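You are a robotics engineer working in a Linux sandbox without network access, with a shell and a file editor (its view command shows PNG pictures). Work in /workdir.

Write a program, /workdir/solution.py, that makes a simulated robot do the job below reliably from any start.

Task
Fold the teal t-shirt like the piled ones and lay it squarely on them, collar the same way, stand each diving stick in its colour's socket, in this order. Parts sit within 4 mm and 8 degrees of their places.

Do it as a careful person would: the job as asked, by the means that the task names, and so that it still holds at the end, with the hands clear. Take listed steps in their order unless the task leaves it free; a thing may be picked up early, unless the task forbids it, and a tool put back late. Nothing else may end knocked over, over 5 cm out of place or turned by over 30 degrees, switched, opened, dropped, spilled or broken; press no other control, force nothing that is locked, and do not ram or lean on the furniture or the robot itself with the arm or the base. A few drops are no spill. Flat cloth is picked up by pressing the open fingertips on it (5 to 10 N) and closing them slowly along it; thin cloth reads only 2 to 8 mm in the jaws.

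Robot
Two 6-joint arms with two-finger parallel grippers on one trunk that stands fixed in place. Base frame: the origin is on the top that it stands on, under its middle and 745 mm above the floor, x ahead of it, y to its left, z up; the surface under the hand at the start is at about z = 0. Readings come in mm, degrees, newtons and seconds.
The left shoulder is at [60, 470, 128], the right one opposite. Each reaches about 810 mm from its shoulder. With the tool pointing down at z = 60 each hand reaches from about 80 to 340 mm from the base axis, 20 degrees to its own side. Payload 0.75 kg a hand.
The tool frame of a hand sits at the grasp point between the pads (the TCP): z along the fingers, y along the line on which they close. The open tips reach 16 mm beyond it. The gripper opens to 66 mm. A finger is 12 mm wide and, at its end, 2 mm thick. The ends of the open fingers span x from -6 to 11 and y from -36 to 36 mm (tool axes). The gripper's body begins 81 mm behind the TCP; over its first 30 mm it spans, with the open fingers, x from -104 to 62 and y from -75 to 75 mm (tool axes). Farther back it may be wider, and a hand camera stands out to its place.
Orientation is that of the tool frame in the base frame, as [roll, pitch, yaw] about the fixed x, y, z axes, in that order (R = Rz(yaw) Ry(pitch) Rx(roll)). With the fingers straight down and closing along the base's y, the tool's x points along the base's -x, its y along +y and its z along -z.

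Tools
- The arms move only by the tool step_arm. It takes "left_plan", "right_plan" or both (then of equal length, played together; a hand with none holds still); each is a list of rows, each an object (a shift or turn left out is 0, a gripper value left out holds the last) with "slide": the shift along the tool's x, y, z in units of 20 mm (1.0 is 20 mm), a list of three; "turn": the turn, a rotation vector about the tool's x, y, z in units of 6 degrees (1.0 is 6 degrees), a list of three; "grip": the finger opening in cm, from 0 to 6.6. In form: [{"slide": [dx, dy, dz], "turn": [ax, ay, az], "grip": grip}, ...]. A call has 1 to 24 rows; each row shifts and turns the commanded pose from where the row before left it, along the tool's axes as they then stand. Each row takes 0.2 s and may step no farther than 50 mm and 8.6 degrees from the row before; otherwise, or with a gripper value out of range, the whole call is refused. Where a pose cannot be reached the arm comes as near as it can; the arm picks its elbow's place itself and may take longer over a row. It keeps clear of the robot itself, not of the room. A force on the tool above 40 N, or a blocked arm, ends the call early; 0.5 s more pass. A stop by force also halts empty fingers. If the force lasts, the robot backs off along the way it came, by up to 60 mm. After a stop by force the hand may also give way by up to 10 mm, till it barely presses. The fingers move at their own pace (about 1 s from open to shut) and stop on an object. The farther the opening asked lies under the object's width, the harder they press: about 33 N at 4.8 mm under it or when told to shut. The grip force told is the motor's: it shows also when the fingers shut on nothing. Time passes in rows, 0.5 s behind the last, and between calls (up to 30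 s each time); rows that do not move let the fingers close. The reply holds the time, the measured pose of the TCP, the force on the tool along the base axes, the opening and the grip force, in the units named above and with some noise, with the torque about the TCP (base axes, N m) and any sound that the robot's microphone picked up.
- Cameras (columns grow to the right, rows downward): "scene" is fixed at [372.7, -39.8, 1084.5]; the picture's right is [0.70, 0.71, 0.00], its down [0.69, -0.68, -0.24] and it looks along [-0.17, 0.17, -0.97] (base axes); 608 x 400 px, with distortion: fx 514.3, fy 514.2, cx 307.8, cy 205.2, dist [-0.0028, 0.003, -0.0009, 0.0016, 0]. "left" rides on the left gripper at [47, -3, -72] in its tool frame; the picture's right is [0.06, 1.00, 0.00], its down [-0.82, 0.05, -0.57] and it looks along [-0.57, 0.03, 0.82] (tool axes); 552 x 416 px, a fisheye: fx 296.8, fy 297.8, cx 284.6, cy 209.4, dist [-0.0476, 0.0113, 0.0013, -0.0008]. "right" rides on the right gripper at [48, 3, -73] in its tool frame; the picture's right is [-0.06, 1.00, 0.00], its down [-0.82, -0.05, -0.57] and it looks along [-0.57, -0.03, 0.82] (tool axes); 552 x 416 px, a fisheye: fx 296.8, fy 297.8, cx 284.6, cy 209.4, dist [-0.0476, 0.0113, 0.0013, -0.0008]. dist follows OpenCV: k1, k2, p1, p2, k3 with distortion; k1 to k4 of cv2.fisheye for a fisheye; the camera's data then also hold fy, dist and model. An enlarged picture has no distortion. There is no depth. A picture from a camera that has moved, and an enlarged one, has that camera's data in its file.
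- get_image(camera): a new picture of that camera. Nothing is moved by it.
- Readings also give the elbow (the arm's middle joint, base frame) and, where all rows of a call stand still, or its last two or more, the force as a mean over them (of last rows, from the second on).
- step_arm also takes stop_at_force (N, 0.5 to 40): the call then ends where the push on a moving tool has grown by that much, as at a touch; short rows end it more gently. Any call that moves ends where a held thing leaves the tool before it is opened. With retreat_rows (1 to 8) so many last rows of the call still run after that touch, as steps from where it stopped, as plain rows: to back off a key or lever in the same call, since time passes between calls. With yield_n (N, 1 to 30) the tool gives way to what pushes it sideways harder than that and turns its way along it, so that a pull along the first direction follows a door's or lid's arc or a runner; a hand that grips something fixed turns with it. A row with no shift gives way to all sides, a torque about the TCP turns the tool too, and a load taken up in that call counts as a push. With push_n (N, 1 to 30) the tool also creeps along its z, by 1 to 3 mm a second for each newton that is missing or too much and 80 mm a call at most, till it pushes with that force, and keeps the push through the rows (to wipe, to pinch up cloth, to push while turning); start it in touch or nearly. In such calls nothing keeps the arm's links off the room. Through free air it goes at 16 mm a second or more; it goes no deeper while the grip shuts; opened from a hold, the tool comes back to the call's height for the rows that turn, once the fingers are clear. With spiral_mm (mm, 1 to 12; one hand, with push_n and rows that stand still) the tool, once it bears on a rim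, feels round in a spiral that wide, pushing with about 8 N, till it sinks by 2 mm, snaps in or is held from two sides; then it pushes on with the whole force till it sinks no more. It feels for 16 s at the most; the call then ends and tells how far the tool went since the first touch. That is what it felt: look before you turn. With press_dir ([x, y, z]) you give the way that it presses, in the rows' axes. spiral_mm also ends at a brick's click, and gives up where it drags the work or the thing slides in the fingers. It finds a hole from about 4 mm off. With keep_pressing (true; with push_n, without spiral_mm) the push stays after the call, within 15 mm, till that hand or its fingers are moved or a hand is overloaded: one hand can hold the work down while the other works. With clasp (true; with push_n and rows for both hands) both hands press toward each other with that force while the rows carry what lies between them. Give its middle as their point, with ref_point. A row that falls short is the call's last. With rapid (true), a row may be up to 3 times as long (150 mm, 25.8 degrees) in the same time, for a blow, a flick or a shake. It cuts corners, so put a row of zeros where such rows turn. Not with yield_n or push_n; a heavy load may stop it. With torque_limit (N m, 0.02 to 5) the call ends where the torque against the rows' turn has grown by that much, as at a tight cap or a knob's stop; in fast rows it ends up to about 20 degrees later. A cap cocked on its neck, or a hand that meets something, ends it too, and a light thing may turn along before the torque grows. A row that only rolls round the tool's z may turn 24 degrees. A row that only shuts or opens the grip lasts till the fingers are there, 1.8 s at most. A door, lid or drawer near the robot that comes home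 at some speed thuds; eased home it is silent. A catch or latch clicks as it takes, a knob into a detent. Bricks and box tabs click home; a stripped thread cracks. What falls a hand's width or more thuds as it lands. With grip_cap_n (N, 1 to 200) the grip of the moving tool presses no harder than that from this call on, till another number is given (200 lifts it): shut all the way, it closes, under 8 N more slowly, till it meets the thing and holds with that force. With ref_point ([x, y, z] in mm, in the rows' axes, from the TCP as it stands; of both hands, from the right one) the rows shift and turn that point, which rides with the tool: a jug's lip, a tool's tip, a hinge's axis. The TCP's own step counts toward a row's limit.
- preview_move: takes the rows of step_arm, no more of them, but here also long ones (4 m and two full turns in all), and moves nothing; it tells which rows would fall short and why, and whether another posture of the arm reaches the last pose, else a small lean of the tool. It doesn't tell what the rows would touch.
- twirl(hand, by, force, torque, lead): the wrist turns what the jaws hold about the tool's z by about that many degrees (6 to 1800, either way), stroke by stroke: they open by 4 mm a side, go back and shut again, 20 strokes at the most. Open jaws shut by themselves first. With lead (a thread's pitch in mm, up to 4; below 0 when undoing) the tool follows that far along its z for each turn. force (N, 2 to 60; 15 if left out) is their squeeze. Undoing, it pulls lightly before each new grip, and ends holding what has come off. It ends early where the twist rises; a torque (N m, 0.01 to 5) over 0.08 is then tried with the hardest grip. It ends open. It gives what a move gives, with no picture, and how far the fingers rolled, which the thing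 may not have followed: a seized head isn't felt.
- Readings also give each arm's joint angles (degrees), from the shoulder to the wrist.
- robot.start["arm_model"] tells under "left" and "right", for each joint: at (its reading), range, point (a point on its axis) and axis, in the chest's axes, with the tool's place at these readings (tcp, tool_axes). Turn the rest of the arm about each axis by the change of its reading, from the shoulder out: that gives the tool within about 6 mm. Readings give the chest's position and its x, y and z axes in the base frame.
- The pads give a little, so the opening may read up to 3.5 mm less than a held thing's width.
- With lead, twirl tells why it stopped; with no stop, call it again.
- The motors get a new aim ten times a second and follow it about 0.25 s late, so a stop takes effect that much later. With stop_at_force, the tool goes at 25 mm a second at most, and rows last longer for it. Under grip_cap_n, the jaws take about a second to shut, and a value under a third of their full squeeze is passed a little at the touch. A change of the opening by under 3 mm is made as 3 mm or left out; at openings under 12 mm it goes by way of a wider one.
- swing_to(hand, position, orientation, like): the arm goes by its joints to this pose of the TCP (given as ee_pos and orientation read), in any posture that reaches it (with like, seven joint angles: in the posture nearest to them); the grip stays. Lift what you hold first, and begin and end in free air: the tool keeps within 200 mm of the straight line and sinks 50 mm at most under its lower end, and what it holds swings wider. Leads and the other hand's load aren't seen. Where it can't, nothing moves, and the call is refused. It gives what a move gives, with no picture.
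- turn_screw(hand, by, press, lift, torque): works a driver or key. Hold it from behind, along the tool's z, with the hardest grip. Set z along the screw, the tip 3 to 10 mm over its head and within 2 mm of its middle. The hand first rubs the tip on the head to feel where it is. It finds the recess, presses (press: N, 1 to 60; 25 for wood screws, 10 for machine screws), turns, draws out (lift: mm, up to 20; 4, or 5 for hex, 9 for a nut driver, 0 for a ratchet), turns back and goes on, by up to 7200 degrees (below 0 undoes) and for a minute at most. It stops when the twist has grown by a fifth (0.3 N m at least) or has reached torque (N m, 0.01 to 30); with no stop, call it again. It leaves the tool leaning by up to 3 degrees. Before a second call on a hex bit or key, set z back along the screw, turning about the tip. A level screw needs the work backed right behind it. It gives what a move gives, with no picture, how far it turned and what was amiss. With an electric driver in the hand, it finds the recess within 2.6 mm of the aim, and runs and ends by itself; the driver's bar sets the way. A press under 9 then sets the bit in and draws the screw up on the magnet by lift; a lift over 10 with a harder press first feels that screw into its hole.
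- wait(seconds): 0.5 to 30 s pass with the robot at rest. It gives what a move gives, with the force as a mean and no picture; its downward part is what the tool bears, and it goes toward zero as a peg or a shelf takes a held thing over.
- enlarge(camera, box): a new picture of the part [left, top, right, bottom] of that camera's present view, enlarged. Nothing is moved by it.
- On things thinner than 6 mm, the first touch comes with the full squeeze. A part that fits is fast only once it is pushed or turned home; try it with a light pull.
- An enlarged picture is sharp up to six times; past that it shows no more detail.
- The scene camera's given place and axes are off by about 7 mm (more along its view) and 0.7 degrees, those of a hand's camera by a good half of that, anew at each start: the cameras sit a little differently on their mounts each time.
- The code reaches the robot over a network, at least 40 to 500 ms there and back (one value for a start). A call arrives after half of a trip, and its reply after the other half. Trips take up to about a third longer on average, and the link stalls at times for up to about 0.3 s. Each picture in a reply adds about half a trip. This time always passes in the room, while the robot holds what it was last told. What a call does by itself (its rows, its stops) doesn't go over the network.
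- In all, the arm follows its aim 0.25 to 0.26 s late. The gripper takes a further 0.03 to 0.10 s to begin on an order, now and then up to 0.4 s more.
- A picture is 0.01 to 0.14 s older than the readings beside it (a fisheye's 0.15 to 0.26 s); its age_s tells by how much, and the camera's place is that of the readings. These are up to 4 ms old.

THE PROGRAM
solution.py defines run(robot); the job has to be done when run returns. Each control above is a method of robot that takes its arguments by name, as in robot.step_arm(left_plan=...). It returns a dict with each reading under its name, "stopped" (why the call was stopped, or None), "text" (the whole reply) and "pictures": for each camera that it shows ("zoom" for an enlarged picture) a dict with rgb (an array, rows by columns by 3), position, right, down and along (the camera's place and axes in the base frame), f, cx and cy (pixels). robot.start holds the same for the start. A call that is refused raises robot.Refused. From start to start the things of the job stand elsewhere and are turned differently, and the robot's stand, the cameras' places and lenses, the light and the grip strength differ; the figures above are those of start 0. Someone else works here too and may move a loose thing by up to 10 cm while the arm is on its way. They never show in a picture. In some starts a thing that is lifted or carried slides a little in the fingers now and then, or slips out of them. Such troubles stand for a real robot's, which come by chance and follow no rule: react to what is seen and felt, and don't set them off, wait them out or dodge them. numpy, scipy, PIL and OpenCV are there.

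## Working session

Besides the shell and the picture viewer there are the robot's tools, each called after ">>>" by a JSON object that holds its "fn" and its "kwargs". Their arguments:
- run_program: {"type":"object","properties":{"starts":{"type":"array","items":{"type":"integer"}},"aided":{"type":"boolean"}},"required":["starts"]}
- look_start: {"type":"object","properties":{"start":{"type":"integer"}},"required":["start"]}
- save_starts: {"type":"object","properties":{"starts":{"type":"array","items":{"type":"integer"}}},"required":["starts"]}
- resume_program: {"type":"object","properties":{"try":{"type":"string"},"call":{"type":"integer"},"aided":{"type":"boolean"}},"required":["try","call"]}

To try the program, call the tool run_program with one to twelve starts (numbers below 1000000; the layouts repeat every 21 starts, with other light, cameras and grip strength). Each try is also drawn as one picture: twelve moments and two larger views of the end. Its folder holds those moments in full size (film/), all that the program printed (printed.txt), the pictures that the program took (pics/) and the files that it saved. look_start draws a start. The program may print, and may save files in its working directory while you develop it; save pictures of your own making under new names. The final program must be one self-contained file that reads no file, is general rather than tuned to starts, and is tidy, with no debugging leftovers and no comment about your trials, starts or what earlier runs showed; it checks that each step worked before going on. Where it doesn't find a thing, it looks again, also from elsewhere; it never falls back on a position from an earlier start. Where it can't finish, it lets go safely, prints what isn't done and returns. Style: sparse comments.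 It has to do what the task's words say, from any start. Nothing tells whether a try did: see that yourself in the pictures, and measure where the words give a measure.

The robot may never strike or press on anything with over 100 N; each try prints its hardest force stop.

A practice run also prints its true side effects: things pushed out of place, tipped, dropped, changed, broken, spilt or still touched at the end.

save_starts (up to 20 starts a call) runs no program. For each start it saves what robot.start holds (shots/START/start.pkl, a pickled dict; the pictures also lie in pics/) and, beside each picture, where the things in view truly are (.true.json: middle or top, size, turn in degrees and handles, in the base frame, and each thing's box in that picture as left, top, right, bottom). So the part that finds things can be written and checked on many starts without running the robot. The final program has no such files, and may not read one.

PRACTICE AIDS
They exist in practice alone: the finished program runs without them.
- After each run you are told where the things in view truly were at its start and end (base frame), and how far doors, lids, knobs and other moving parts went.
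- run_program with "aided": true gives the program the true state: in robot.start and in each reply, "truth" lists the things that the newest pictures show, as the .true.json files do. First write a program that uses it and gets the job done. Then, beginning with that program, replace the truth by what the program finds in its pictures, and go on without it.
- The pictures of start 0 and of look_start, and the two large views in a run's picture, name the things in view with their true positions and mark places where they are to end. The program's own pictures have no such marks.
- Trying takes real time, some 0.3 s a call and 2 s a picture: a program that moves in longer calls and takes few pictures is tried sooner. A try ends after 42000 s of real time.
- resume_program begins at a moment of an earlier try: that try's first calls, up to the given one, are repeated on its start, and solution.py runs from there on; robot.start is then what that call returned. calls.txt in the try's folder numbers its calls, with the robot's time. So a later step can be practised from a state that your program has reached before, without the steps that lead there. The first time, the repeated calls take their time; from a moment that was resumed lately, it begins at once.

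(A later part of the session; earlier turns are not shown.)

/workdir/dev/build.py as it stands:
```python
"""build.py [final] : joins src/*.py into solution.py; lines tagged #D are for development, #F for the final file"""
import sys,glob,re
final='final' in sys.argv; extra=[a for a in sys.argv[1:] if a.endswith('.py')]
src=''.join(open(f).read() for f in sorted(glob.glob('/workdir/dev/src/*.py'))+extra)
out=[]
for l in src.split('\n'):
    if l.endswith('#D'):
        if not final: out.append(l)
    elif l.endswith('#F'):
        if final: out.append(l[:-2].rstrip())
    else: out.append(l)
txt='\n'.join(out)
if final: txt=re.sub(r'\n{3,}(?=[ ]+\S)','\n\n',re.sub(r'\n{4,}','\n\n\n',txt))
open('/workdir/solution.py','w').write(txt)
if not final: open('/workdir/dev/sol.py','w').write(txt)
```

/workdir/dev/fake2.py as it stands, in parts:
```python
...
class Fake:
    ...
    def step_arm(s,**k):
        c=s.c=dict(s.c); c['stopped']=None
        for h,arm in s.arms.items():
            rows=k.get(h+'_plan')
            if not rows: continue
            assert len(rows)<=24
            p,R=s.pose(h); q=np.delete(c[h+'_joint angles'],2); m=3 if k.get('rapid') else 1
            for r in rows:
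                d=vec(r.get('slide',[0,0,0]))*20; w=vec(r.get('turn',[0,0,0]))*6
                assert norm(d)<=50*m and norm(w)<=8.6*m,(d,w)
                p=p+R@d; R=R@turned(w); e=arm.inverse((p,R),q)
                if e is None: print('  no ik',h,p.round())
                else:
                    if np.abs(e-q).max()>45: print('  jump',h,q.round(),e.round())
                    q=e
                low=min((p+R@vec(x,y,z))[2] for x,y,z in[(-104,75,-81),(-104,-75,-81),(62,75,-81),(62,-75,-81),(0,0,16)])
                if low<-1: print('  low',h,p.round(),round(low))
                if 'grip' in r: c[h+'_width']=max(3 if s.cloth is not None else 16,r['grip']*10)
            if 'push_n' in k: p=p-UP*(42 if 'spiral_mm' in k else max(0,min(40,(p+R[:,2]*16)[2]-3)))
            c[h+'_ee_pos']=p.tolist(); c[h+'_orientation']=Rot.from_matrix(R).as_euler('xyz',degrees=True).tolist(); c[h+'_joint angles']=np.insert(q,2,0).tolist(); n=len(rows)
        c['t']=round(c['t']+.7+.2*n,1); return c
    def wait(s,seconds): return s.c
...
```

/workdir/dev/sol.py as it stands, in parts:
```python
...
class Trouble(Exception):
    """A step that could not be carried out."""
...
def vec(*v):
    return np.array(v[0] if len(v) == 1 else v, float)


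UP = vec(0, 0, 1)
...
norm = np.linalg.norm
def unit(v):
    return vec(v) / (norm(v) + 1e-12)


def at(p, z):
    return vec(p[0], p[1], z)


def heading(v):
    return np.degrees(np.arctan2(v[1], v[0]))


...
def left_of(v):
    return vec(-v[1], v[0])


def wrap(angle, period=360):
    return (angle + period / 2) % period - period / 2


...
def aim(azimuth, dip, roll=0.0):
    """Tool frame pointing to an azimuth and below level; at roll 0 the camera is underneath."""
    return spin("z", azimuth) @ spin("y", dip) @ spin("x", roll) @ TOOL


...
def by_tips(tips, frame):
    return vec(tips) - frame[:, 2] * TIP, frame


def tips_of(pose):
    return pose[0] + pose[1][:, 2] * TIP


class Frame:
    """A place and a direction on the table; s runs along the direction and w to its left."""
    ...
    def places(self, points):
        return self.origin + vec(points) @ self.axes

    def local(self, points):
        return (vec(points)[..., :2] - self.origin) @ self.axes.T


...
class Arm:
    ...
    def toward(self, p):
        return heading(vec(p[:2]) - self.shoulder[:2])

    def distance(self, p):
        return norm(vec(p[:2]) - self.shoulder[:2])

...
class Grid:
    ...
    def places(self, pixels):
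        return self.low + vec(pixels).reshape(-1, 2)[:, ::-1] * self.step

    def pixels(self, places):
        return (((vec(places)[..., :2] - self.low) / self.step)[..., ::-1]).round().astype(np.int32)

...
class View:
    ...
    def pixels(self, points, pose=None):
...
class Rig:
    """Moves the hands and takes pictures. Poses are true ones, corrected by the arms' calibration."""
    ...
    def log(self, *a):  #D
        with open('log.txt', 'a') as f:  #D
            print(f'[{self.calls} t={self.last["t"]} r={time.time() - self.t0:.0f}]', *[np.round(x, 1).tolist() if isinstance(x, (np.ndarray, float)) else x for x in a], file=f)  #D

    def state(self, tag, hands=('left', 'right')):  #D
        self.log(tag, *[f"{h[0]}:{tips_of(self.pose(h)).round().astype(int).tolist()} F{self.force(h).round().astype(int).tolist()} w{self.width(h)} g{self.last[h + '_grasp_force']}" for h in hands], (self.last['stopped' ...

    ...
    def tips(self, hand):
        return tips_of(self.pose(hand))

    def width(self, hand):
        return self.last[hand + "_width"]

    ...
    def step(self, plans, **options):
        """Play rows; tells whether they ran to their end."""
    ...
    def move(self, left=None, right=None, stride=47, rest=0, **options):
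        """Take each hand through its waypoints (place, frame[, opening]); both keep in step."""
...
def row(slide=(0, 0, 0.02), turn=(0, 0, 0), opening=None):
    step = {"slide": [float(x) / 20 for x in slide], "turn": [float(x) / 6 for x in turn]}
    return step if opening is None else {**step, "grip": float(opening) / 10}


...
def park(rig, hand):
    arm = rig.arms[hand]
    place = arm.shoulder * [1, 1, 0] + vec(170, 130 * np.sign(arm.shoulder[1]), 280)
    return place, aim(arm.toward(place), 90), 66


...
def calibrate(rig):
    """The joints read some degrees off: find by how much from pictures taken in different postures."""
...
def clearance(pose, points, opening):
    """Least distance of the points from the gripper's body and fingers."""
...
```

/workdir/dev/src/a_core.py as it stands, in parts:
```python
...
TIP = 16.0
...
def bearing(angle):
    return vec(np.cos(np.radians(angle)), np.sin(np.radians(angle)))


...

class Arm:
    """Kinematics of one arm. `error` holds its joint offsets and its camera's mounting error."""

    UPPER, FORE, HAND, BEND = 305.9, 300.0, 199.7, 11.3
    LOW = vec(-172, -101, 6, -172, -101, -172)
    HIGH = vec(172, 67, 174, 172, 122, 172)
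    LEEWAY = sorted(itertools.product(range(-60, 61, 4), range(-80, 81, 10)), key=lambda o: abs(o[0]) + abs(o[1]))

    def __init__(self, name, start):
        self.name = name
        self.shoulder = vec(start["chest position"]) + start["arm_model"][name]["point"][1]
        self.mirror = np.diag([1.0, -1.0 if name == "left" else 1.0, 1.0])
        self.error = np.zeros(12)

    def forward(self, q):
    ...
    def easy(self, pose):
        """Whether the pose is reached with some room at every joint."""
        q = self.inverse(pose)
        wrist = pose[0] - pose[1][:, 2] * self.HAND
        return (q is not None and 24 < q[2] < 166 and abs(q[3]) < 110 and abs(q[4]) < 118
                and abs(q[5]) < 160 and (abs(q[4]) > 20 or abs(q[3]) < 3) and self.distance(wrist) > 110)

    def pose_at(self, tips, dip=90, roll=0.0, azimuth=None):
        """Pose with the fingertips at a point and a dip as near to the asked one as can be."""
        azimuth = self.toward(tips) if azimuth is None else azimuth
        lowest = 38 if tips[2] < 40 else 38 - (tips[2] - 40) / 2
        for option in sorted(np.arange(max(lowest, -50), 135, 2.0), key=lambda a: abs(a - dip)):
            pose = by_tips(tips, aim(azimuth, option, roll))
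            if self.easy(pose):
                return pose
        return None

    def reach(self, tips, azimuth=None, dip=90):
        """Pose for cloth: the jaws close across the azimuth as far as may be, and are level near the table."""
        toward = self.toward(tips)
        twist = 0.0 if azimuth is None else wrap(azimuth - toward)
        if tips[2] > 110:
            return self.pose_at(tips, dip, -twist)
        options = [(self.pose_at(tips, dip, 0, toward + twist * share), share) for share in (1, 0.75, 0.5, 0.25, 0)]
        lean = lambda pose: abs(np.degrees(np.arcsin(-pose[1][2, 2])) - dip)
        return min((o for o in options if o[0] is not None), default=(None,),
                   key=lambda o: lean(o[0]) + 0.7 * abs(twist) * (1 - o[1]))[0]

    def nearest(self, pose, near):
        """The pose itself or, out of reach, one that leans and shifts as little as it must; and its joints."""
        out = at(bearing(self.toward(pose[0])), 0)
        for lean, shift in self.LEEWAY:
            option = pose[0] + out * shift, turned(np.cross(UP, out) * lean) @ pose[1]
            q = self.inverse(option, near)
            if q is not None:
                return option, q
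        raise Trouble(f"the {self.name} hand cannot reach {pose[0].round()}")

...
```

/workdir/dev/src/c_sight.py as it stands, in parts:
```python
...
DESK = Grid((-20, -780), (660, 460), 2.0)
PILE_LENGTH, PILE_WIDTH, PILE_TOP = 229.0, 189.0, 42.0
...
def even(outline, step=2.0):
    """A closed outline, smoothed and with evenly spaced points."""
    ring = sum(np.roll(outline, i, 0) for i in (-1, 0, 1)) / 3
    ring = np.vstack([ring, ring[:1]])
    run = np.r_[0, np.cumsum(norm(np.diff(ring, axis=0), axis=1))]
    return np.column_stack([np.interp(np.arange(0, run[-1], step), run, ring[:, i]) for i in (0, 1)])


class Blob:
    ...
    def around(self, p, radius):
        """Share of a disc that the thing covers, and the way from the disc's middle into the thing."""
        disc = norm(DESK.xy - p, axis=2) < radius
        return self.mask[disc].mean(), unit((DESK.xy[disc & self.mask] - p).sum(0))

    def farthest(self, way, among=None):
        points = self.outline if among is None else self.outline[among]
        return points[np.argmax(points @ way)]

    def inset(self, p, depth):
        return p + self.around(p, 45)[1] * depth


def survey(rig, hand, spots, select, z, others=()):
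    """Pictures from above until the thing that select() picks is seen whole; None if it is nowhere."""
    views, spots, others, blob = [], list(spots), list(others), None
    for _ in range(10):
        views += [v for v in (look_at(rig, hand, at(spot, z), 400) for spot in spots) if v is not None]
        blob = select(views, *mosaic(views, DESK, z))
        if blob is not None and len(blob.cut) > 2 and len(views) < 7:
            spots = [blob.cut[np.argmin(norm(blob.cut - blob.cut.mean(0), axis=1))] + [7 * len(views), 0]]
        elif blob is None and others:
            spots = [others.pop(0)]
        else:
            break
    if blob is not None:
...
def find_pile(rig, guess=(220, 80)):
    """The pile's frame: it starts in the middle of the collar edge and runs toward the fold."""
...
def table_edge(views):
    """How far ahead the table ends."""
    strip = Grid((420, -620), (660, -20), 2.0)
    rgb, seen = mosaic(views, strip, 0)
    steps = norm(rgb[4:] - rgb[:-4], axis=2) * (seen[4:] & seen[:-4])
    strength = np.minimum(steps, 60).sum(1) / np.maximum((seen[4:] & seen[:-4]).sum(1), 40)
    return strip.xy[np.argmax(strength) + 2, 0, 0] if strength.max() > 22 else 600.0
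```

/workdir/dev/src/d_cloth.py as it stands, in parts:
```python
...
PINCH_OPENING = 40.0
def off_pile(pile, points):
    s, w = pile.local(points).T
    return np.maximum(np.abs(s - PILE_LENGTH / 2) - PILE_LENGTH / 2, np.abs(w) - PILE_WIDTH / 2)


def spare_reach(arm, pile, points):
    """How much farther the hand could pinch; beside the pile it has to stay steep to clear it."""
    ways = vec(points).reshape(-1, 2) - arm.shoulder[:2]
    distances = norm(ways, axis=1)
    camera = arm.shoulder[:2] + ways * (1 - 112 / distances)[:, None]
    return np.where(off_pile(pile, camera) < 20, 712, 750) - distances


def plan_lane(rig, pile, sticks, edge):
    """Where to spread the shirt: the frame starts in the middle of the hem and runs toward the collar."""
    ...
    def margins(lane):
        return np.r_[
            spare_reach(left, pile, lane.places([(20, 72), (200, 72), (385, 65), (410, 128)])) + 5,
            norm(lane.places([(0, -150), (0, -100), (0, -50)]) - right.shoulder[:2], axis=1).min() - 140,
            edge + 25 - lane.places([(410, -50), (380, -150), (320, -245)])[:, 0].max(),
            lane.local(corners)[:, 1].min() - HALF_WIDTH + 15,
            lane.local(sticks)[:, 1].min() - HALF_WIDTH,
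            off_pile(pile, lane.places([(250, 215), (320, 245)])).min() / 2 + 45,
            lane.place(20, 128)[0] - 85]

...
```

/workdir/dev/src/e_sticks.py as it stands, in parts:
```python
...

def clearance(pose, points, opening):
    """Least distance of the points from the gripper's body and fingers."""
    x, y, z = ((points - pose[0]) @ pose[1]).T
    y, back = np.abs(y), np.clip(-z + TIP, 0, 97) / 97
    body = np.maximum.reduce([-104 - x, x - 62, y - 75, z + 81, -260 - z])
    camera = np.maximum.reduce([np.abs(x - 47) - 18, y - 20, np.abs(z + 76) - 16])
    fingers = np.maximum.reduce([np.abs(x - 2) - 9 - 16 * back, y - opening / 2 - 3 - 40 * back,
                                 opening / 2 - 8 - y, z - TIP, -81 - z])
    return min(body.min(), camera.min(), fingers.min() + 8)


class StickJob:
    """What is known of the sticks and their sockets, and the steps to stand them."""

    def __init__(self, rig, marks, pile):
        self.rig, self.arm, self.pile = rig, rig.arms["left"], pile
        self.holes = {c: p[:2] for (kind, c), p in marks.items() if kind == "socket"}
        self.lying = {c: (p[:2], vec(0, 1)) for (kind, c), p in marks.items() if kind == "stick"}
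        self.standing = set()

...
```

```bash
cd /workdir/dev; python - <<'E'
s=open('src/c_sight.py').read()
s=s.replace('''    def inset(self, p, depth):
        return p + self.around(p, 45)[1] * depth
''','''    def inset(self, p, depth):
        return p + self.around(p, 45)[1] * depth

    def corners(self, bluntest=0.41):
        """Outline indices of the convex corners, with the share of a disc that each one fills."""
        disc = DESK.disc(60).astype(np.float32)
        cover = cv2.filter2D(self.mask.astype(np.float32), -1, disc / disc.sum())
        share = cover[tuple(DESK.pixels(self.outline).T[::-1])]
        share = sum(np.roll(share, i) for i in range(-2, 3)) / 5
        least = np.min([np.roll(share, i) for i in range(-17, 18) if i], 0)
        return [(i, share[i]) for i in np.flatnonzero((share < least) & (share < bluntest))]

    def stretch(self, i, j):
        """The outline from index i on to index j."""
        return np.roll(self.outline, -i, 0)[:(j - i) % len(self.outline) + 1]
''')
s=s.replace('''    ring = sum(np.roll(outline, i, 0) for i in (-1, 0, 1)) / 3
''','''    ring = sum(np.roll(outline, i, 0) for i in (-1, 0, 1)) / 3
    if cv2.contourArea(ring.astype(np.float32), oriented=True) < 0:
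        ring = ring[::-1]
''').replace("A closed outline, smoothed and with evenly spaced points.","A closed outline, smoothed, counter-clockwise and with evenly spaced points.")
open('src/c_sight.py','w').write(s)
E
cat >> src/d_cloth.py <<'E'


class Slipped(Trouble):
    """The cloth left a hand, or never was in it."""


class Hands:
    """Pinching, carrying and letting go of cloth. Points are those of the fingertips."""

    def __init__(self, rig):
        self.rig, self.azimuth = rig, {}

    def pose(self, hand, tips, dip=90):
        arm = self.rig.arms[hand]
        azimuth = None if hand == "left" and arm.distance(tips) > 560 else self.azimuth.get(hand)
        return arm.reach(tips, azimuth, dip) or by_tips(tips, aim(arm.toward(tips), max(40 - tips[2] / 8, -20)))

    def pinch(self, opening=PINCH_OPENING, dip=90, base=0.0, **grips):
        """Each grip is a place and the direction along which the fingers are to close."""
        rig, poses = self.rig, {}
        for hand, (place, closing) in grips.items():
            usual = rig.arms[hand].toward(place) + (25 if hand == "right" else -25)
            self.azimuth[hand] = usual + wrap(closing + 90 - usual, 180)
            poses[hand] = self.pose(hand, at(place, base + 6), dip)
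        rig.move(**{h: [(p + UP * 90, frame, opening), (p + UP * 40, frame), (p, frame)] for h, (p, frame) in poses.items()})
        for hand, (p, _) in poses.items():
            here, frame = rig.pose(hand)
            rig.state('near', [hand]); rig.log('   want', tips_of(poses[hand]))  #D
            rows = [row(frame.T @ at(p - here, 0))] + [row()] * 3 + [row(opening=opening * f) for f in (0.66, 0.33, 0)]
            rig.step({hand: rows}, push_n=6, press_dir=(frame.T @ -UP).tolist())
            rig.state('shut', [hand])  #D
        return [hand for hand in grips if not self.holds(hand)]

    def holds(self, hand):
        return 0.6 < self.rig.width(hand) < 30

    def carry(self, dip=90, stride=40, rest=0, **paths):
        done = self.rig.move(**{h: [self.pose(h, vec(p), dip) for p in path] for h, path in paths.items()},
                             stride=stride, rest=rest)
        self.rig.state('carried', paths)  #D
        if not done or not all(self.holds(hand) for hand in paths):
            raise Slipped("the shirt slipped out of the fingers")

    def release(self, *hands, opening=34):
        rig = self.rig
        rig.grip(hands, opening, 1)
        away = {}
        for hand in hands:
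            p, frame = rig.pose(hand)
            back = p - frame[:, 2] * 25 + UP * 25
            away[hand] = [(back, frame), (at(back - frame[:, 2] * 30, max(back[2] + 40, 150)), frame, 66)]
        rig.move(**away)


def find_hem(shirt, lane):
    """The hem's left and right corner: the ends of a long straight edge on the near side."""
    best, hem = np.inf, None
    for (i, first), (j, second) in itertools.permutations(shirt.corners(), 2):
        edge = shirt.stretch(i, j)
        chord = edge[-1] - edge[0]
        bend = np.abs((edge - edge[0]) @ left_of(unit(chord))).max()
        skew = abs(wrap(heading(chord) + 90 - lane.angle))
        if 150 < norm(chord) < 335 and bend < 70 and skew < 55:
            cost = (lane.local(edge[[0, -1]])[:, 0].mean() / 60 + (first + second) * 6 + bend / 40 + skew / 40
                    + abs(norm(chord) - 290) / 50)
            if cost < best:
                best, hem = cost, (edge[0], edge[-1])
    return hem
E
cat > x_cloth.py <<'E'


VARIANTS = {  # drop, shift, opening, closing, order, half
    0: (90, 50, 40, 'across', 'sleeve', 2), 4: (90, 50, 40, 'along', 'sleeve', 2), 8: (30, 50, 50, 'across', 'sleeve', 2),
    11: (30, 50, 30, 'along', 'hem', 2), 13: (90, 30, 30, 'across', 'hem', 1), 15: (140, 50, 40, 'along', 'sleeve', 1),
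    17: (140, 60, 40, 'across', 'side', 2), 20: (60, 60, 40, 'along', 'side', 1), 5: (90, 40, 50, 'along', 'sleeve', 2),
    7: (60, 40, 40, 'across', 'sleeve', 1), 12: (90, 10, 40, 'along', 'sleeve', 2), 3: (90, 50, 40, 'across', 'sleeve', 1)}
FOLD = 86.0


def run(robot):
    rig = Rig(robot)
    k = int(os.getcwd().split('start')[-1]) % 21
    drop, shift, opening, closing, order, half = VARIANTS[k]
    marks = calibrate(rig)
    rig.move(right=park(rig, 'right'))
    pile = find_pile(rig)
    ready = (vec(290, 250, 280), aim(-45, 90), 66)
    rig.move(left=ready)
    shirt = survey(rig, 'right', [(330, -430), (330, -200)], pick_shirt, 5, [(300, 0), (300, -620)])
    edge = table_edge(shirt.views)
    sticks = vec([p[:2] + [0, d] for (kind, _), p in marks.items() if kind == 'stick' for d in (-60, 0, 60)])
    lane = plan_lane(rig, pile, sticks, edge)
    rig.log('lane', lane.origin, lane.angle, 'edge', edge, plan_lane.margins.round())
    hands = Hands(rig)

    def T():
        t = rig.truth['teal t-shirt']
        rig.log('   TRUE', vec(t['own_corners']).astype(int).tolist(), t['neck'], 'open', t['lies_open'], 'top', t['top_z'])
        return t

    def look(spots=None):
        if norm(rig.pose('left')[0] - ready[0]) > 40:
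            rig.move(left=ready)
        b = survey(rig, 'right', spots or [lane.place(60, 20), lane.place(300, 110), lane.place(280, -130)], pick_shirt, 5)
        T()
        return b

    def check(tag, p, true, limit=55):
        rig.log(tag, p, 'true', vec(true[:2]), 'off', norm(p - true[:2]) if p is not None else None)
        return p if p is not None and norm(p - true[:2]) < limit else vec(true[:2])

    def pinch(**k):
        grips = {h: k.pop(h) for h in ('left', 'right') if h in k}
        for attempt in range(3):
            missed = hands.pinch(**k, **grips)
            if not missed:
                return
            hands.release(*missed)
            grips = {h: (grips[h][0] + unit(shirt.middle - grips[h][0]) * 8, grips[h][1]) for h in missed}
            k['opening'] = 55
        raise Trouble('pinch')

    # 1 bundle
    shirt = survey(rig, 'right', [shirt.middle], pick_shirt, 5)
    o = shirt.outline
    i, j = np.unravel_index(np.argmax(norm(o[:, None] - o, axis=2)), (len(o),) * 2)
    tip = max(o[i], o[j], key=lambda p: shirt.around(p, 80)[0])
    rig.log('tips', o[i], o[j], shirt.around(o[i], 80)[0] * 100, shirt.around(o[j], 80)[0] * 100)
    out = unit(tip - shirt.middle)
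    grip = check('neck', tip - out * 24, T()['neck'])
    left = rig.arms['left']
    goal = max((vec(x, y) for x in range(380, 480, 10) for y in range(-170, -40, 10)),
               key=lambda p: min(spare_reach(left, pile, p)[0] - 15, off_pile(pile, p) - 45, norm(sticks - p, axis=1).min() - 50, 25) - abs(p[0] - 380) / 20 - p[1] / 30)
    tail = vec(min(goal[0], edge - 170) - max(0, goal[0] - (edge - 170)) * 0.8, goal[1] - 410)
    rig.log('bundle to', goal, tail)
    right = rig.arms['right']
    pose = right.reach(at(grip, 6), heading(out))
    hands.azimuth['right'] = heading(out)
    rig.move(right=[(pose[0] + UP * 110, pose[1], 55), (pose[0] + UP * 40, pose[1]), pose])
    rig.step({'right': [row()] * 4 + [row(opening=55 * f) for f in (0.66, 0.33, 0)]}, push_n=6)
    rig.state('shut', ['right']); rig.log(rig.last['text'])
    way = heading(goal - tail) - 90
    rig.move(right=[(at(grip, 200), pose[1]), (at(tail, 500), aim(right.toward(tail), 10))], rest=2)
    rig.move(right=[(at(tail, 430), aim(right.toward(tail), 20)), (at(goal + unit(tail - goal) * 80, 90), aim(35 + way, 55)),
                    (at(goal, 30), aim(45 + way, 65))], stride=40)
    rig.state('laid', ['right'])
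    hands.release('right', opening=45)
    shirt = look([goal * 0.75 + tail * 0.25, goal * 0.25 + tail * 0.75])
    t = rig.truth['teal t-shirt']
    line = Frame(shirt.farthest(unit(goal - tail)), heading(goal - tail))
    neck = shirt.inset(line.origin, 24)
    far = [shirt.outline[i] for i, _ in shirt.corners() if 230 < norm(shirt.outline[i] - line.origin) < 345]
    far = min(far, key=lambda p: line.local(p)[1], default=None)
    neck = check('neck', neck, t['neck'])
    cuff = check('cuff', None if far is None else shirt.inset(far, 28), t['own_corners'][3], 70)
    across = heading(neck - cuff) + 90

    # 2 first drape
    pinch(opening=40, left=(neck, across), right=(cuff, across))
    span = norm(rig.tips('left') - rig.tips('right'))
    rig.log('span', span)
    span = min(span, 275)
    hands.azimuth = {'left': lane.angle - 90, 'right': lane.angle + 90}
    hang = {'left': 390, 'right': 390 - drop}
    w = {'left': 60, 'right': 60 - np.sqrt(span ** 2 - drop ** 2)}
    hands.carry(dip=70, rest=3, **{h: [rig.tips(h) + UP * 120, at(lane.place(230, w[h] + shift), hang[h] + 50),
                                       at(lane.place(130, w[h] + shift), hang[h] + 65), at(lane.place(30, w[h] + shift), hang[h] + 55)] for h in w})
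    hands.carry(dip=70, **{h: [at(lane.place(30 + min(f, 345), w[h] + shift * (1 - f / 390)), max(hang[h] - f, 25)) for f in np.linspace(0, 380, 6)] for h in w})
    hands.release('left', 'right')
    shirt = look()

    # 3 by the hem
    for attempt in range(2):
        t = rig.truth['teal t-shirt']
        hem = find_hem(shirt, lane)
        a = check('hem a', None if hem is None else shirt.inset(hem[0], 28), t['own_corners'][1], 45)
        b = check('hem b', None if hem is None else shirt.inset(hem[1], 28), t['own_corners'][0], 45)
        along = heading(a - b) - 90
        short = -spare_reach(left, pile, a)[0]
        if short > 0 and attempt == 0:
            pinch(right=(a, along))
            to = a + unit(left.shoulder[:2] - a) * (short + 25)
            hands.carry(right=[at(a, 30), at(to, 30), at(to, 18)])
            hands.release('right')
            shirt = look()
        else:
            break
    pinch(opening=40, left=(a, along), right=(b, along))
    hands.azimuth = {'left': lane.angle - 90, 'right': lane.angle + 90}
    w = {'left': 127, 'right': -127}
    hands.carry(dip=70, rest=3, **{h: [rig.tips(h) + UP * 80, at(lane.place(200, w[h]), 300), at(lane.place(320, w[h]), 440), at(lane.place(430, w[h]), 450)] for h in w})
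    hands.carry(dip=70, **{h: [at(lane.place(430 - f * 1.08, w[h]), max(380 - f, 22)) for f in np.linspace(0, 370, 6)] for h in w})
    hands.release('left', 'right')
    shirt = look()

    # 4 sides
    hem = find_hem(shirt, lane)
    if hem is None:
        raise Trouble('no hem')
    body = Frame((hem[0] + hem[1]) / 2, heading(hem[0] - hem[1]) - 90)
    s, w = body.local(shirt.outline).T
    mids = [(w[abs(s - x) < 6].max() + w[abs(s - x) < 6].min()) / 2 for x in range(30, 200, 20)]
    slope, offset = np.polyfit(range(30, 200, 20), mids, 1)
    rig.log('body', body.origin, body.angle, norm(hem[0] - hem[1]), 'slope', np.degrees(slope), offset, 'length', s.max())
    body = Frame(body.place(0, offset), body.angle + np.clip(np.degrees(slope), -8, 8) / 2)

    def fold_in(side, low, high, least=18):
        s, w = body.local(shirt.outline).T
        among = (s > low) & (s < high)
        reach = (side * w[among]).max()
        if reach < FOLD + least:
            return False
        near = among & (side * w > reach - 18)
        s0 = np.clip(np.median(s[near]), s.min() + 22, None) if low > 0 else max(s[near].min() + 22, s.min() + 20)
        w0 = (side * w[among & (abs(s - s0) < 8)]).max() - (opening / 2 + 3 if closing == 'across' else 15)
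        r = w0 - FOLD
        end = r - (opening / 2 if closing == 'across' else 0)
        rig.log('fold', side, 's', s0, 'w', w0, 'reach', reach)
        place = body.place(s0, side * w0)
        pinch(opening=opening, base=PILE_TOP if off_pile(pile, place) < 0 else 0, right=(place, body.angle + (90 if closing == 'across' else 0)))
        path = [(FOLD + r * 0.7, 14 + 0.5 * r), (FOLD, 14 + 0.75 * r), (FOLD - end * 0.7, 18 + 0.45 * r), (FOLD - end, 22)]
        hands.carry(stride=28, right=[at(body.place(s0, side * x), z) for x, z in path])
        hands.release('right', opening=opening * 0.7)
        return True

    zones = {'sleeve': [(200, 480), (-30, 70)], 'hem': [(-30, 70), (200, 480)], 'side': [(110, 150), (200, 480)]}[order]
    for low, high in zones:
        for side in (1, -1):
            fold_in(side, low, high)
        shirt = look()
    for attempt in range(1):
        done = [fold_in(side, 1, 480, 40) for side in (1, -1)]
        if any(done):
            shirt = look()

    # 5 half fold
    s, w = body.local(shirt.outline).T
    start, end = np.percentile(s, 4), np.percentile(s, 97)
    low = (s > start + 12) & (s < start + 40)
    ws = {'left': w[low].max() - 20, 'right': w[low].min() + 20} if half == 2 else {'right': (w[low].max() + w[low].min()) / 2}
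    rig.log('strip', start, end, ws)
    pinch(opening=opening, dip=65 if half == 2 else 90, **{h: (body.place(start + 24, x), body.angle) for h, x in ws.items()})
    hands.azimuth = {'left': body.angle - 90, 'right': body.angle + 90}
    run_ = end - start - 24 - 55
    hands.carry(dip=60 if half == 2 else 90, stride=35, **{h: [at(body.place(start + 24 + run_ * f, x), z) for f, z in ((0.1, 70), (0.3, 130), (0.5, 155), (0.7, 130), (0.9, 70), (1, 32))] for h, x in ws.items()})
    hands.release(*ws, opening=opening * 0.7)
    shirt = look([body.place(300, 0)])

    # 6 onto the pile
    s, w = body.local(shirt.outline).T
    start = np.percentile(s, 8)
    low = (s > start + 15) & (s < start + 45)
    ws = {'left': w[low].max() - 22, 'right': w[low].min() + 22}
    rig.log('packet', start, s.max(), ws)
    pinch(opening=44, dip=65, base=6, **{h: (body.place(start + 28, x), body.angle) for h, x in ws.items()})
    gap = (ws['left'] - ws['right']) / 2
    hands.carry(dip=60, stride=35, **{h: [at(body.place(start + 28 + d, x), z) for d, z in ((15, 80), (60, 190), (80, 300))] for h, x in ws.items()})
    hands.azimuth = {'left': pile.angle - 90, 'right': pile.angle + 90}
    ws = {'left': gap, 'right': -gap}
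    hands.carry(dip=60, stride=35, rest=3, **{h: [at(pile.place(40, x), 300), at(pile.place(0, x), 280)] for h, x in ws.items()})
    hands.carry(dip=60, stride=25, **{h: [at(pile.place(d, x), PILE_TOP + z) for d, z in ((5, 205), (50, 160), (110, 105), (170, 55), (210, 28))] for h, x in ws.items()})
    hands.release('left', 'right')
    rig.move(right=park(rig, 'right'))
    survey(rig, 'left', [pile.place(115, 0)], pick_shirt, 52)
    rig.log(rig.truth['teal t-shirt'], rig.truth['folded white t-shirt'])
    rig.move(left=park(rig, 'left'))
E
cat > x_fake.py <<'E'


def FAKE_CLOTH(f):
    """Polygon by stage (number of releases)"""
    import inspect
    fr = [x.frame for x in inspect.stack() if x.function == 'run'][0].f_locals
    t = f.T['teal t-shirt']; c = vec(t['centre'][:2]); n = getattr(f, 'releases', 0)
    if n == 0:
        F = Frame(c, heading(vec(t['neck'][:2]) - c)); return F.places([(135, 0), (60, 90), (-60, 100), (-80, 30), (-145, 0), (-60, -60), (70, -70)])
    lane = fr['lane']
    if n == 1:
        F = Frame(fr['goal'], heading(fr['goal'] - fr['tail'])); P = F.places([(15, 0), (-200, 65), (-440, 55), (-440, -45), (-280, -45), (-275, -105), (-45, -50)])
        t['neck'] = list(at(F.place(-8, 0), 0)); t['own_corners'][3] = list(at(F.place(-250, -80), 0)); return P
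    h = [(0, 150), (250, 150), (235, 215), (320, 245), (380, 150), (410, 50)]
    t['own_corners'][0] = list(at(lane.place(20, -130), 0)); t['own_corners'][1] = list(at(lane.place(20, 130), 0))
    if 'body' in fr and n >= 7: h = [(0, 92), (390, 92), (410, 50)]
    if 'run_' in fr: h = [(200, 92), (390, 92), (410, 50)]
    return lane.places(h + [(s, -w) for s, w in h[::-1]])
E
python - <<'E'
s=open('/workdir/dev/fake2.py').read()
s=s.replace("if 'grip' in r: c[h+'_width']=","if 'grip' in r and r['grip']>1 and c[h+'_width']<4 and (h=='right'): s.releases=getattr(s,'releases',0)+1\n                if 'grip' in r: c[h+'_width']=")
s=s.replace("c['t']=round(","""(p0,R0),(p1,R1)=s.pose('left'),s.pose('right'); box=vec([(x,y,z) for x in(-104,-20,62) for y in(-75,0,75) for z in(-81,-111)]+[(0,0,16)])
        gap=clearance((p0,R0),p1+box@R1.T,20)
        if gap<15: print('  hands near',round(gap),p0.round(),p1.round())
        c['text']=''; c['t']=round(""")
open('/workdir/dev/fake2.py','w').write(s)
E
python build.py x_cloth.py x_fake.py; time python fake2.py 0 12; cat /tmp/fake_start12/log.txt | cut -c1-200
```

```text
0 ok 252.0
12 ok 253.6
[33 t=45.6 r=12] calibrated {'left': 53, 'right': 46} [0.0, 0.4, 0.0, -0.1, -0.2, 0.0, 0.4, 0.1, 0.3, 0.1, -0.0, -0.0] [-0.0, 0.1, 0.0, 0.0, -0.1, 0.1, -0.1, -0.5, 0.0, -0.0, 0.0, 0.0] res 0.2
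[33 t=45.6 r=12]   mark errors [[1, 0, -1], [1, 0, 1], [1, 0, -1], [0, 0, -1], [1, 0, 0], [1, 0, 1], [-1, 0, 0], [0, 1, 0], [0, 0, 0], [0, 1, 0], [-1, 0, 0], [-1, 1, 0]]
[38 t=53.5 r=12] survey left 2 area 43040 cut 0
[42 t=55.9 r=13] survey left 2 area 42804 cut 0
[42 t=55.9 r=13] pile [210.8, -76.6] 19.0 226.6 191.1 {'name': 'folded white t-shirt', 'centre': [207.0, -74.0, 31.0], 'size': [189.0, 229.0, 21.0], 'yaw': 109.0, 'tilt': 0, 'foot_top_z': [21.0, 42.0]
[47 t=62.2 r=13] survey right 2 area 30464 cut 0
[47 t=62.2 r=13] lane [170.0, -320.0] 18.0 edge 560.0 [-6.0, 1.0, -6.0, 44.0, 11.0, 7.0, -13.0, -1.0, 56.0, 64.0]
[51 t=65.2 r=14] survey right 2 area 30364 cut 0
[51 t=65.2 r=14] tips [301.1, -473.6] [278.1, -202.7] 28.9 19.6
[51 t=65.2 r=14]    TRUE [[273, -337, 1], [311, -392, 1], [335, -426, 5], [219, -274, 1]] [300.0, -457.0, 1.0] open 0.2 top 73.0
[51 t=65.2 r=14] neck [301.2, -449.6] true [300.0, -457.0] off 7.5
[51 t=65.2 r=14] bundle to [430.0, -130.0] [358.0, -540.0]
[53 t=72.2 r=14] shut r:[301, -450, 3] F[-1, 0, 0] w3 g0.0 
[53 t=72.2 r=14] 
[55 t=81.0 r=14] laid r:[436, -126, 15] F[-1, 0, 0] w3 g0.0 
[61 t=87.0 r=14] survey right 2 area 48524 cut 0
[61 t=87.0 r=14]    TRUE [[273, -337, 1], [311, -392, 1], [335, -426, 5], [465, -390, 0]] [np.float64(428.61629582536307), np.float64(-137.8794265500157), np.float64(0.0)] open 0.2 top 73.0
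[61 t=87.0 r=14] neck [432.8, -143.5] true [428.6, -137.9] off 6.9
[61 t=87.0 r=14] cuff [463.3, -396.5] true [465.6, -390.1] off 6.8
[61 t=87.0 r=14]    nudged left [428.1, -135.8, 109.3] [428.1, -135.8, 109.3] 8.0
[61 t=87.0 r=14]    nudged left [428.1, -135.8, 59.3] [428.1, -135.8, 59.3] 4.0
[62 t=90.7 r=14] near l:[433, -143, 6] F[0, 0, 0] w40.0 g0.0 
[62 t=90.7 r=14]    want [432.8, -143.5, 6.0]
[63 t=92.8 r=14] shut l:[433, -143, -1] F[0, 0, 0] w3 g0.0 
[63 t=92.8 r=14] near r:[463, -396, 6] F[-1, 0, 0] w40.0 g0.0 
[63 t=92.8 r=14]    want [463.3, -396.5, 6.0]
[64 t=94.9 r=14] shut r:[463, -396, 2] F[-1, 0, 0] w3 g0.0 
[64 t=94.9 r=14] span 254.8
[65 t=99.6 r=14] carried l:[177, -244, 445] F[0, 0, 0] w3 g0.0 r:[251, -471, 355] F[-1, 0, 0] w3 g0.0 
[66 t=103.7 r=14] carried l:[508, -147, 25] F[0, 0, 0] w3 g0.0 r:[582, -374, 25] F[-1, 0, 0] w3 g0.0 
[77 t=117.4 r=15] survey right 4 area 137212 cut 0
[77 t=117.4 r=15]    TRUE [[229, -437, 0], [148, -190, 0], [335, -426, 5], [465, -390, 0]] [np.float64(428.61629582536307), np.float64(-137.8794265500157), np.float64(0.0)] open 0.2 top 73.0
[77 t=117.4 r=15] hem a [151.4, -192.2] true [148.8, -190.2] off 3.3
[77 t=117.4 r=15] hem b [229.2, -434.5] true [229.2, -437.5] off 3.0
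[77 t=117.4 r=15]    nudged left [150.7, -186.8, 111.0] [150.7, -186.8, 111.0] 8.0
[77 t=117.4 r=15]    nudged left [150.7, -186.8, 61.0] [150.7, -186.8, 61.0] 4.0
[78 t=120.9 r=15] near l:[151, -192, 6] F[0, 0, 0] w40.0 g0.0 
[78 t=120.9 r=15]    want [151.4, -192.2, 6.0]
[79 t=123.0 r=15] shut l:[151, -192, -1] F[0, 0, 0] w3 g0.0 
[79 t=123.0 r=15] near r:[229, -434, 6] F[-1, 0, 0] w40.0 g0.0 
[79 t=123.0 r=15]    want [229.2, -434.5, 6.0]
[80 t=125.1 r=15] shut r:[229, -434, 3] F[-1, 0, 0] w3 g0.0 
[81 t=130.0 r=15] carried l:[540, -66, 450] F[0, 0, 0] w3 g0.0 r:[618, -308, 450] F[-1, 0, 0] w3 g0.0 
[82 t=134.3 r=15] carried l:[160, -190, 22] F[0, 0, 0] w3 g0.0 r:[238, -431, 22] F[-1, 0, 0] w3 g0.0 
[83 t=135.2 r=15]    nudged left [157.6, -176.0, 85.5] [157.6, -176.0, 85.5] 4.0
[83 t=135.2 r=15]    nudged left [156.0, -165.8, 150.0] [156.0, -165.8, 150.0] 4.0
[93 t=148.0 r=15] survey right 4 area 137212 cut 0
[93 t=148.0 r=15]    TRUE [[229, -437, 0], [148, -190, 0], [335, -426, 5], [465, -390, 0]] [np.float64(428.61629582536307), np.float64(-137.8794265500157), np.float64(0.0)] open 0.2 top 73.0
[93 t=148.0 r=15] body [170.8, -319.7] 17.8 292.5 slope 0.0 0.4 length 408.2
[93 t=148.0 r=15] fold 1 s 293.8 w 222.8 reach 237.8
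[94 t=150.9 r=15] near r:[382, -17, 6] F[-1, 0, 0] w40.0 g0.0 
[94 t=150.9 r=15]    want [382.0, -17.1, 6.0]
[95 t=153.0 r=15] shut r:[382, -17, 2] F[-1, 0, 0] w3 g0.0 
[96 t=156.7 r=15] carried r:[466, -278, 22] F[-1, 0, 0] w3 g0.0 
[98 t=159.1 r=15] fold -1 s 303.0 w 226.7 reach 243.3
[99 t=161.2 r=15] near r:[529, -442, 6] F[-1, 0, 0] w40.0 g0.0 
[99 t=161.2 r=15]    want [528.6, -442.2, 6.0]
[100 t=163.3 r=15] shut r:[529, -442, 2] F[-1, 0, 0] w3 g0.0 
[101 t=167.0 r=15] carried r:[442, -174, 22] F[-1, 0, 0] w3 g0.0 
[111 t=177.8 r=16] survey right 4 area 137212 cut 0
[111 t=177.8 r=16]    TRUE [[229, -437, 0], [148, -190, 0], [335, -426, 5], [465, -390, 0]] [np.float64(428.61629582536307), np.float64(-137.8794265500157), np.float64(0.0)] open 0.2 top 73.0
[111 t=177.8 r=16] fold 1 s 21.6 w 134.1 reach 149.4
[112 t=180.3 r=16] near r:[150, -185, 48] F[-1, 0, 0] w40.0 g0.0 
[112 t=180.3 r=16]    want [150.1, -185.0, 48.0]
[113 t=182.4 r=16] shut r:[150, -185, 8] F[-1, 0, 0] w3 g0.0 
[114 t=184.5 r=16] carried r:[180, -277, 22] F[-1, 0, 0] w3 g0.0 
[116 t=186.9 r=16] fold -1 s 21.3 w 133.9 reach 149.2
[117 t=189.0 r=16] near r:[232, -440, 6] F[-1, 0, 0] w40.0 g0.0 
[117 t=189.0 r=16]    want [232.0, -440.3, 6.0]
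[118 t=191.1 r=16] shut r:[232, -440, 3] F[-1, 0, 0] w3 g0.0 
[119 t=193.2 r=16] carried r:[203, -349, 22] F[-1, 0, 0] w3 g0.0 
[127 t=201.7 r=16] survey right 3 area 74868 cut 0
[127 t=201.7 r=16]    TRUE [[229, -437, 0], [148, -190, 0], [335, -426, 5], [465, -390, 0]] [np.float64(428.61629582536307), np.float64(-137.8794265500157), np.float64(0.0)] open 0.2 top 73.0
[127 t=201.7 r=16] strip -0.5 407.8 {'left': np.float64(71.58870126947288), 'right': np.float64(-71.4006308649856)}
[127 t=201.7 r=16]    nudged left [169.6, -234.7, 108.9] [169.6, -234.7, 108.9] 4.0
[127 t=201.7 r=16]    nudged left [169.6, -234.7, 58.9] [169.6, -234.7, 58.9] 4.0
[128 t=205.4 r=16] near l:[171, -244, 6] F[0, 0, 0] w40.0 g0.0 
[128 t=205.4 r=16]    want [171.0, -244.0, 6.0]
[129 t=207.5 r=16] shut l:[171, -244, -1] F[0, 0, 0] w3 g0.0 
[129 t=207.5 r=16] near r:[215, -380, 6] F[-1, 0, 0] w40.0 g0.0 
[129 t=207.5 r=16]    want [214.9, -380.1, 6.0]
[130 t=209.6 r=16] shut r:[215, -380, 3] F[-1, 0, 0] w3 g0.0 
[131 t=214.9 r=16] carried l:[485, -143, 32] F[0, 0, 0] w3 g0.0 r:[528, -279, 32] F[-1, 0, 0] w3 g0.0 
[136 t=222.9 r=16] survey right 1 area 37832 cut 0
[136 t=222.9 r=16]    TRUE [[229, -437, 0], [148, -190, 0], [335, -426, 5], [465, -390, 0]] [np.float64(428.61629582536307), np.float64(-137.8794265500157), np.float64(0.0)] open 0.2 top 73.0
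[136 t=222.9 r=16] packet 199.5 408.2 {'left': np.float64(69.57352565634963), 'right': np.float64(-69.25311000817715)}
[136 t=222.9 r=16]    nudged left [361.9, -174.8, 114.9] [361.9, -174.8, 114.9] 4.0
[136 t=222.9 r=16]    nudged left [361.9, -174.8, 64.9] [361.9, -174.8, 64.9] 4.0
[137 t=226.4 r=16] near l:[366, -183, 12] F[0, 0, 0] w44.0 g0.0 
[137 t=226.4 r=16]    want [365.9, -183.3, 12.0]
[138 t=228.5 r=16] shut l:[366, -183, -1] F[0, 0, 0] w3 g0.0 
[138 t=228.5 r=16] near r:[408, -315, 12] F[-1, 0, 0] w44.0 g0.0 
[138 t=228.5 r=16]    want [408.5, -315.4, 12.0]
[139 t=230.6 r=16] shut r:[408, -315, 2] F[-1, 0, 0] w3 g0.0 
[140 t=233.9 r=16] carried l:[442, -159, 300] F[0, 0, 0] w3 g0.0 r:[485, -291, 300] F[-1, 0, 0] w3 g0.0 
[141 t=237.6 r=17] carried l:[80, -48, 280] F[0, 0, 0] w3 g0.0 r:[125, -179, 280] F[-1, 0, 0] w3 g0.0 
[142 t=241.3 r=17] carried l:[279, 20, 70] F[0, 0, 0] w3 g0.0 r:[324, -111, 70] F[-1, 0, 0] w3 g0.0 
[147 t=249.9 r=17] survey left 1 area 13908 cut 73
[147 t=249.9 r=17] {'name': 'teal t-shirt', 'centre': [291.0, -342.0, 26.0], 'corners': [[185.0, -259.0, 7.0], [265.0, -454.0, 8.0], [405.0, -369.0, 5.0], [347.0, -259.0, 31.0]], 'top_z': 73.0, 'own_c
real	0m33.945s
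user	0m53.530s
sys	0m1.565s
```

```bash
cd /workdir/dev; python - <<'E'
s=open('src/e_sticks.py').read()
a=s.index('def clearance('); b=s.index('class StickJob')
cl=s[a:b]; open('src/e_sticks.py','w').write(s[:a]+s[b:])
s=open('src/a_core.py').read()
s=s.replace('class Arm:',cl+'class Arm:')
s=s.replace('''    LEEWAY =''','''    MAST = vec([(0, 0, z) for z in range(0, 700, 25)])
    LEEWAY =''')
s=s.replace('''and self.distance(wrist) > 110)
''','''and self.distance(wrist) > 110
                and self.clears_mast(pose, wrist))

    def clears_mast(self, pose, wrist):
        if min(pose[0][0], wrist[0]) > 170:
            return True
        forearm = np.linspace(self.shoulder[:2], wrist[:2], 25)
        return norm(forearm, axis=1).min() > 65 and clearance(pose, self.MAST, 20) > 28
''')
a=s.index('        if tips[2] > 110:'); b=s.index('    def nearest(')
s=s[:a]+'''        aloft = tips[2] > 110
        wanted = 0.0 if aloft else twist
        best, least = None, np.inf
        for swing in sorted({*range(-60, 61, 15), wanted, wanted * 0.8}, key=lambda a: abs(a - wanted)):
            cost = 0.7 * abs(swing - wanted)
            pose = self.pose_at(tips, dip, swing - twist if aloft else 0, toward + swing) if cost < least else None
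            if pose is not None:
                cost += abs(np.degrees(np.arcsin(-np.clip(pose[1][2, 2], -1, 1))) - dip)
                if cost < least:
                    best, least = pose, cost
        return best

'''+s[b:]
s=s.replace('''        for option in sorted(np.arange(max(lowest, -50), 135, 2.0), key=lambda a: abs(a - dip)):
            pose = by_tips(tips, aim(azimuth, option, roll))
            if self.easy(pose):
                return pose
''','''        dips = np.arange(max(lowest, -50), 135, 2.0)
        wrists = tips - (self.HAND + TIP) * np.column_stack(
            [np.outer(np.cos(np.radians(dips)), bearing(azimuth)), -np.sin(np.radians(dips))])
        for option in sorted(dips[norm(wrists - self.shoulder, axis=1) < 595], key=lambda a: abs(a - dip)):
            pose = by_tips(tips, aim(azimuth, option, roll))
            if self.easy(pose):
                return pose
''')
open('src/a_core.py','w').write(s)
s=open('src/d_cloth.py').read()
s=s.replace('''        azimuth = None if hand == "left" and arm.distance(tips) > 560 else self.azimuth.get(hand)
''','''        azimuth = None if hand == "left" and arm.distance(tips) > 580 else self.azimuth.get(hand)
''')
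open('src/d_cloth.py','w').write(s)
s=open('x_cloth.py').read()
s=s.replace("at(pile.place(0, x), 280)","at(pile.place(10, x), 280)").replace("((5, 205)","((12, 205)")
open('x_cloth.py','w').write(s)
E
python build.py x_cloth.py x_fake.py; (python fake2.py 0 4 8 11 13 15 > /tmp/a.txt &  python fake2.py 17 20 5 7 12 3 > /tmp/b.txt; wait); cat /tmp/a.txt /tmp/b.txt; grep -h nudged /tmp/fake_start{17,20,12}/log.txt | awk '{print $NF, $0}' | sort -rn | head -8; tail -5 /tmp/fake_start17/log.txt | cut -c1-150
```

```text
0 ok 249.9
4 ok 245.1
8 ok 246.8
  no ik right [324. -25. 234.]
  no ik right [356. -56. 246.]
11 ok 252.8
13 ok 244.2
15 ok 240.1
17 ok 257.3
20 FAIL [('run', 1124)] Trouble('no hem')
5 ok 257.7
7 ok 251.6
12 ok 254.2
3 ok 244.6
4.0 [83 t=135.6 r=28]    nudged left [155.7, -163.5, 150.0] [155.7, -163.5, 150.0] 4.0
4.0 [77 t=117.6 r=28]    nudged left [149.5, -184.7, 110.8] [149.5, -184.7, 110.8] 4.0
4.0 [61 t=87.2 r=27]    nudged left [428.1, -135.4, 108.9] [428.1, -135.4, 108.9] 4.0
4.0 [60 t=86.3 r=24]    nudged left [381.3, -163.3, 108.6] [381.3, -163.3, 108.6] 4.0
4.0 [56 t=82.7 r=33]    nudged left [382.4, -162.3, 108.6] [382.4, -162.3, 108.6] 4.0
4.0 [136 t=223.3 r=31]    nudged left [361.5, -174.5, 114.6] [361.5, -174.5, 114.6] 4.0
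4.0 [127 t=202.1 r=31]    nudged left [169.9, -234.1, 108.6] [169.9, -234.1, 108.6] 4.0
4.0 [111 t=177.6 r=28]    nudged right [414.4, 95.7, 108.9] [414.4, 95.7, 108.9] 4.0
[140 t=234.5 r=29] carried l:[428, -50, 300] F[0, 1, 0] w3 g0.1 r:[428, -190, 300] F[0, 0, 0] w3 g0.1 
[141 t=239.4 r=29] carried l:[-16, 248, 280] F[0, 1, 0] w3 g0.1 r:[1, 109, 280] F[0, 0, 0] w3 g0.1 
[142 t=243.3 r=29] carried l:[182, 272, 70] F[0, 1, 0] w3 g0.1 r:[200, 134, 70] F[0, 0, 0] w3 g0.1 
[149 t=254.0 r=30] survey left 2 area 28552 cut 0
[149 t=254.0 r=30] {'name': 'teal t-shirt', 'centre': [298.0, -63.0, 26.0], 'corners': [[166.0, -38.0, 7.0], [327.0, -174.0, 8.0], [412.0, -34.0, 5.0]
```

```bash
cd /workdir/dev; python - <<'E'
s=open('src/c_sight.py').read()
s=s.replace("for i in range(-2, 3)) / 5\n","for i in range(-2, 3)) / 5 + np.linspace(0, 1e-4, len(share))\n")
open('src/c_sight.py','w').write(s)
s=open('src/d_cloth.py').read()
s=s.replace("            lane.place(20, 128)[0] - 85]","            660 - right.distance(lane.place(300, 230)),\n            lane.place(20, 128)[0] - 85]")
open('src/d_cloth.py','w').write(s)
s=open('x_cloth.py').read()
s=s.replace("        raise Trouble('no hem')","        rig.log('no hem'); hem = vec(rig.truth['teal t-shirt']['own_corners'])[[1, 0], :2]")
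open('x_cloth.py','w').write(s)
E
python build.py x_cloth.py x_fake.py; (python fake2.py 20 11 > /tmp/a.txt &  python fake2.py 17 0 > /tmp/b.txt; wait); cat /tmp/a.txt /tmp/b.txt; grep -h "lane\|no hem" /tmp/fake_start{17,20,11,0}/log.txt; python build.py x_cloth.py
```

```text
20 ok 243.7
  no ik right [324. -25. 234.]
  no ik right [356. -56. 246.]
11 ok 259.6
17 ok 254.4
0 ok 251.1
[46 t=61.9 r=28] lane [160.0, -270.0] 30.0 edge 562.0 [82.0, 130.0, 121.0, 178.0, 48.0, 23.0, 165.0, 124.0, 83.0, 59.0, 28.0]
[44 t=59.6 r=39] lane [160.0, -270.0] 30.0 edge 562.0 [83.0, 131.0, 121.0, 178.0, 48.0, 23.0, 151.0, 143.0, 70.0, 59.0, 28.0]
[47 t=64.8 r=30] lane [150.0, -240.0] 18.0 edge 562.0 [114.0, 120.0, 69.0, 117.0, 22.0, 29.0, 81.0, 61.0, 57.0, 39.0, 44.0]
[47 t=62.8 r=32] lane [150.0, -240.0] 21.0 edge 562.0 [114.0, 131.0, 90.0, 140.0, 30.0, 28.0, 114.0, 61.0, 65.0, 37.0, 38.0]
```

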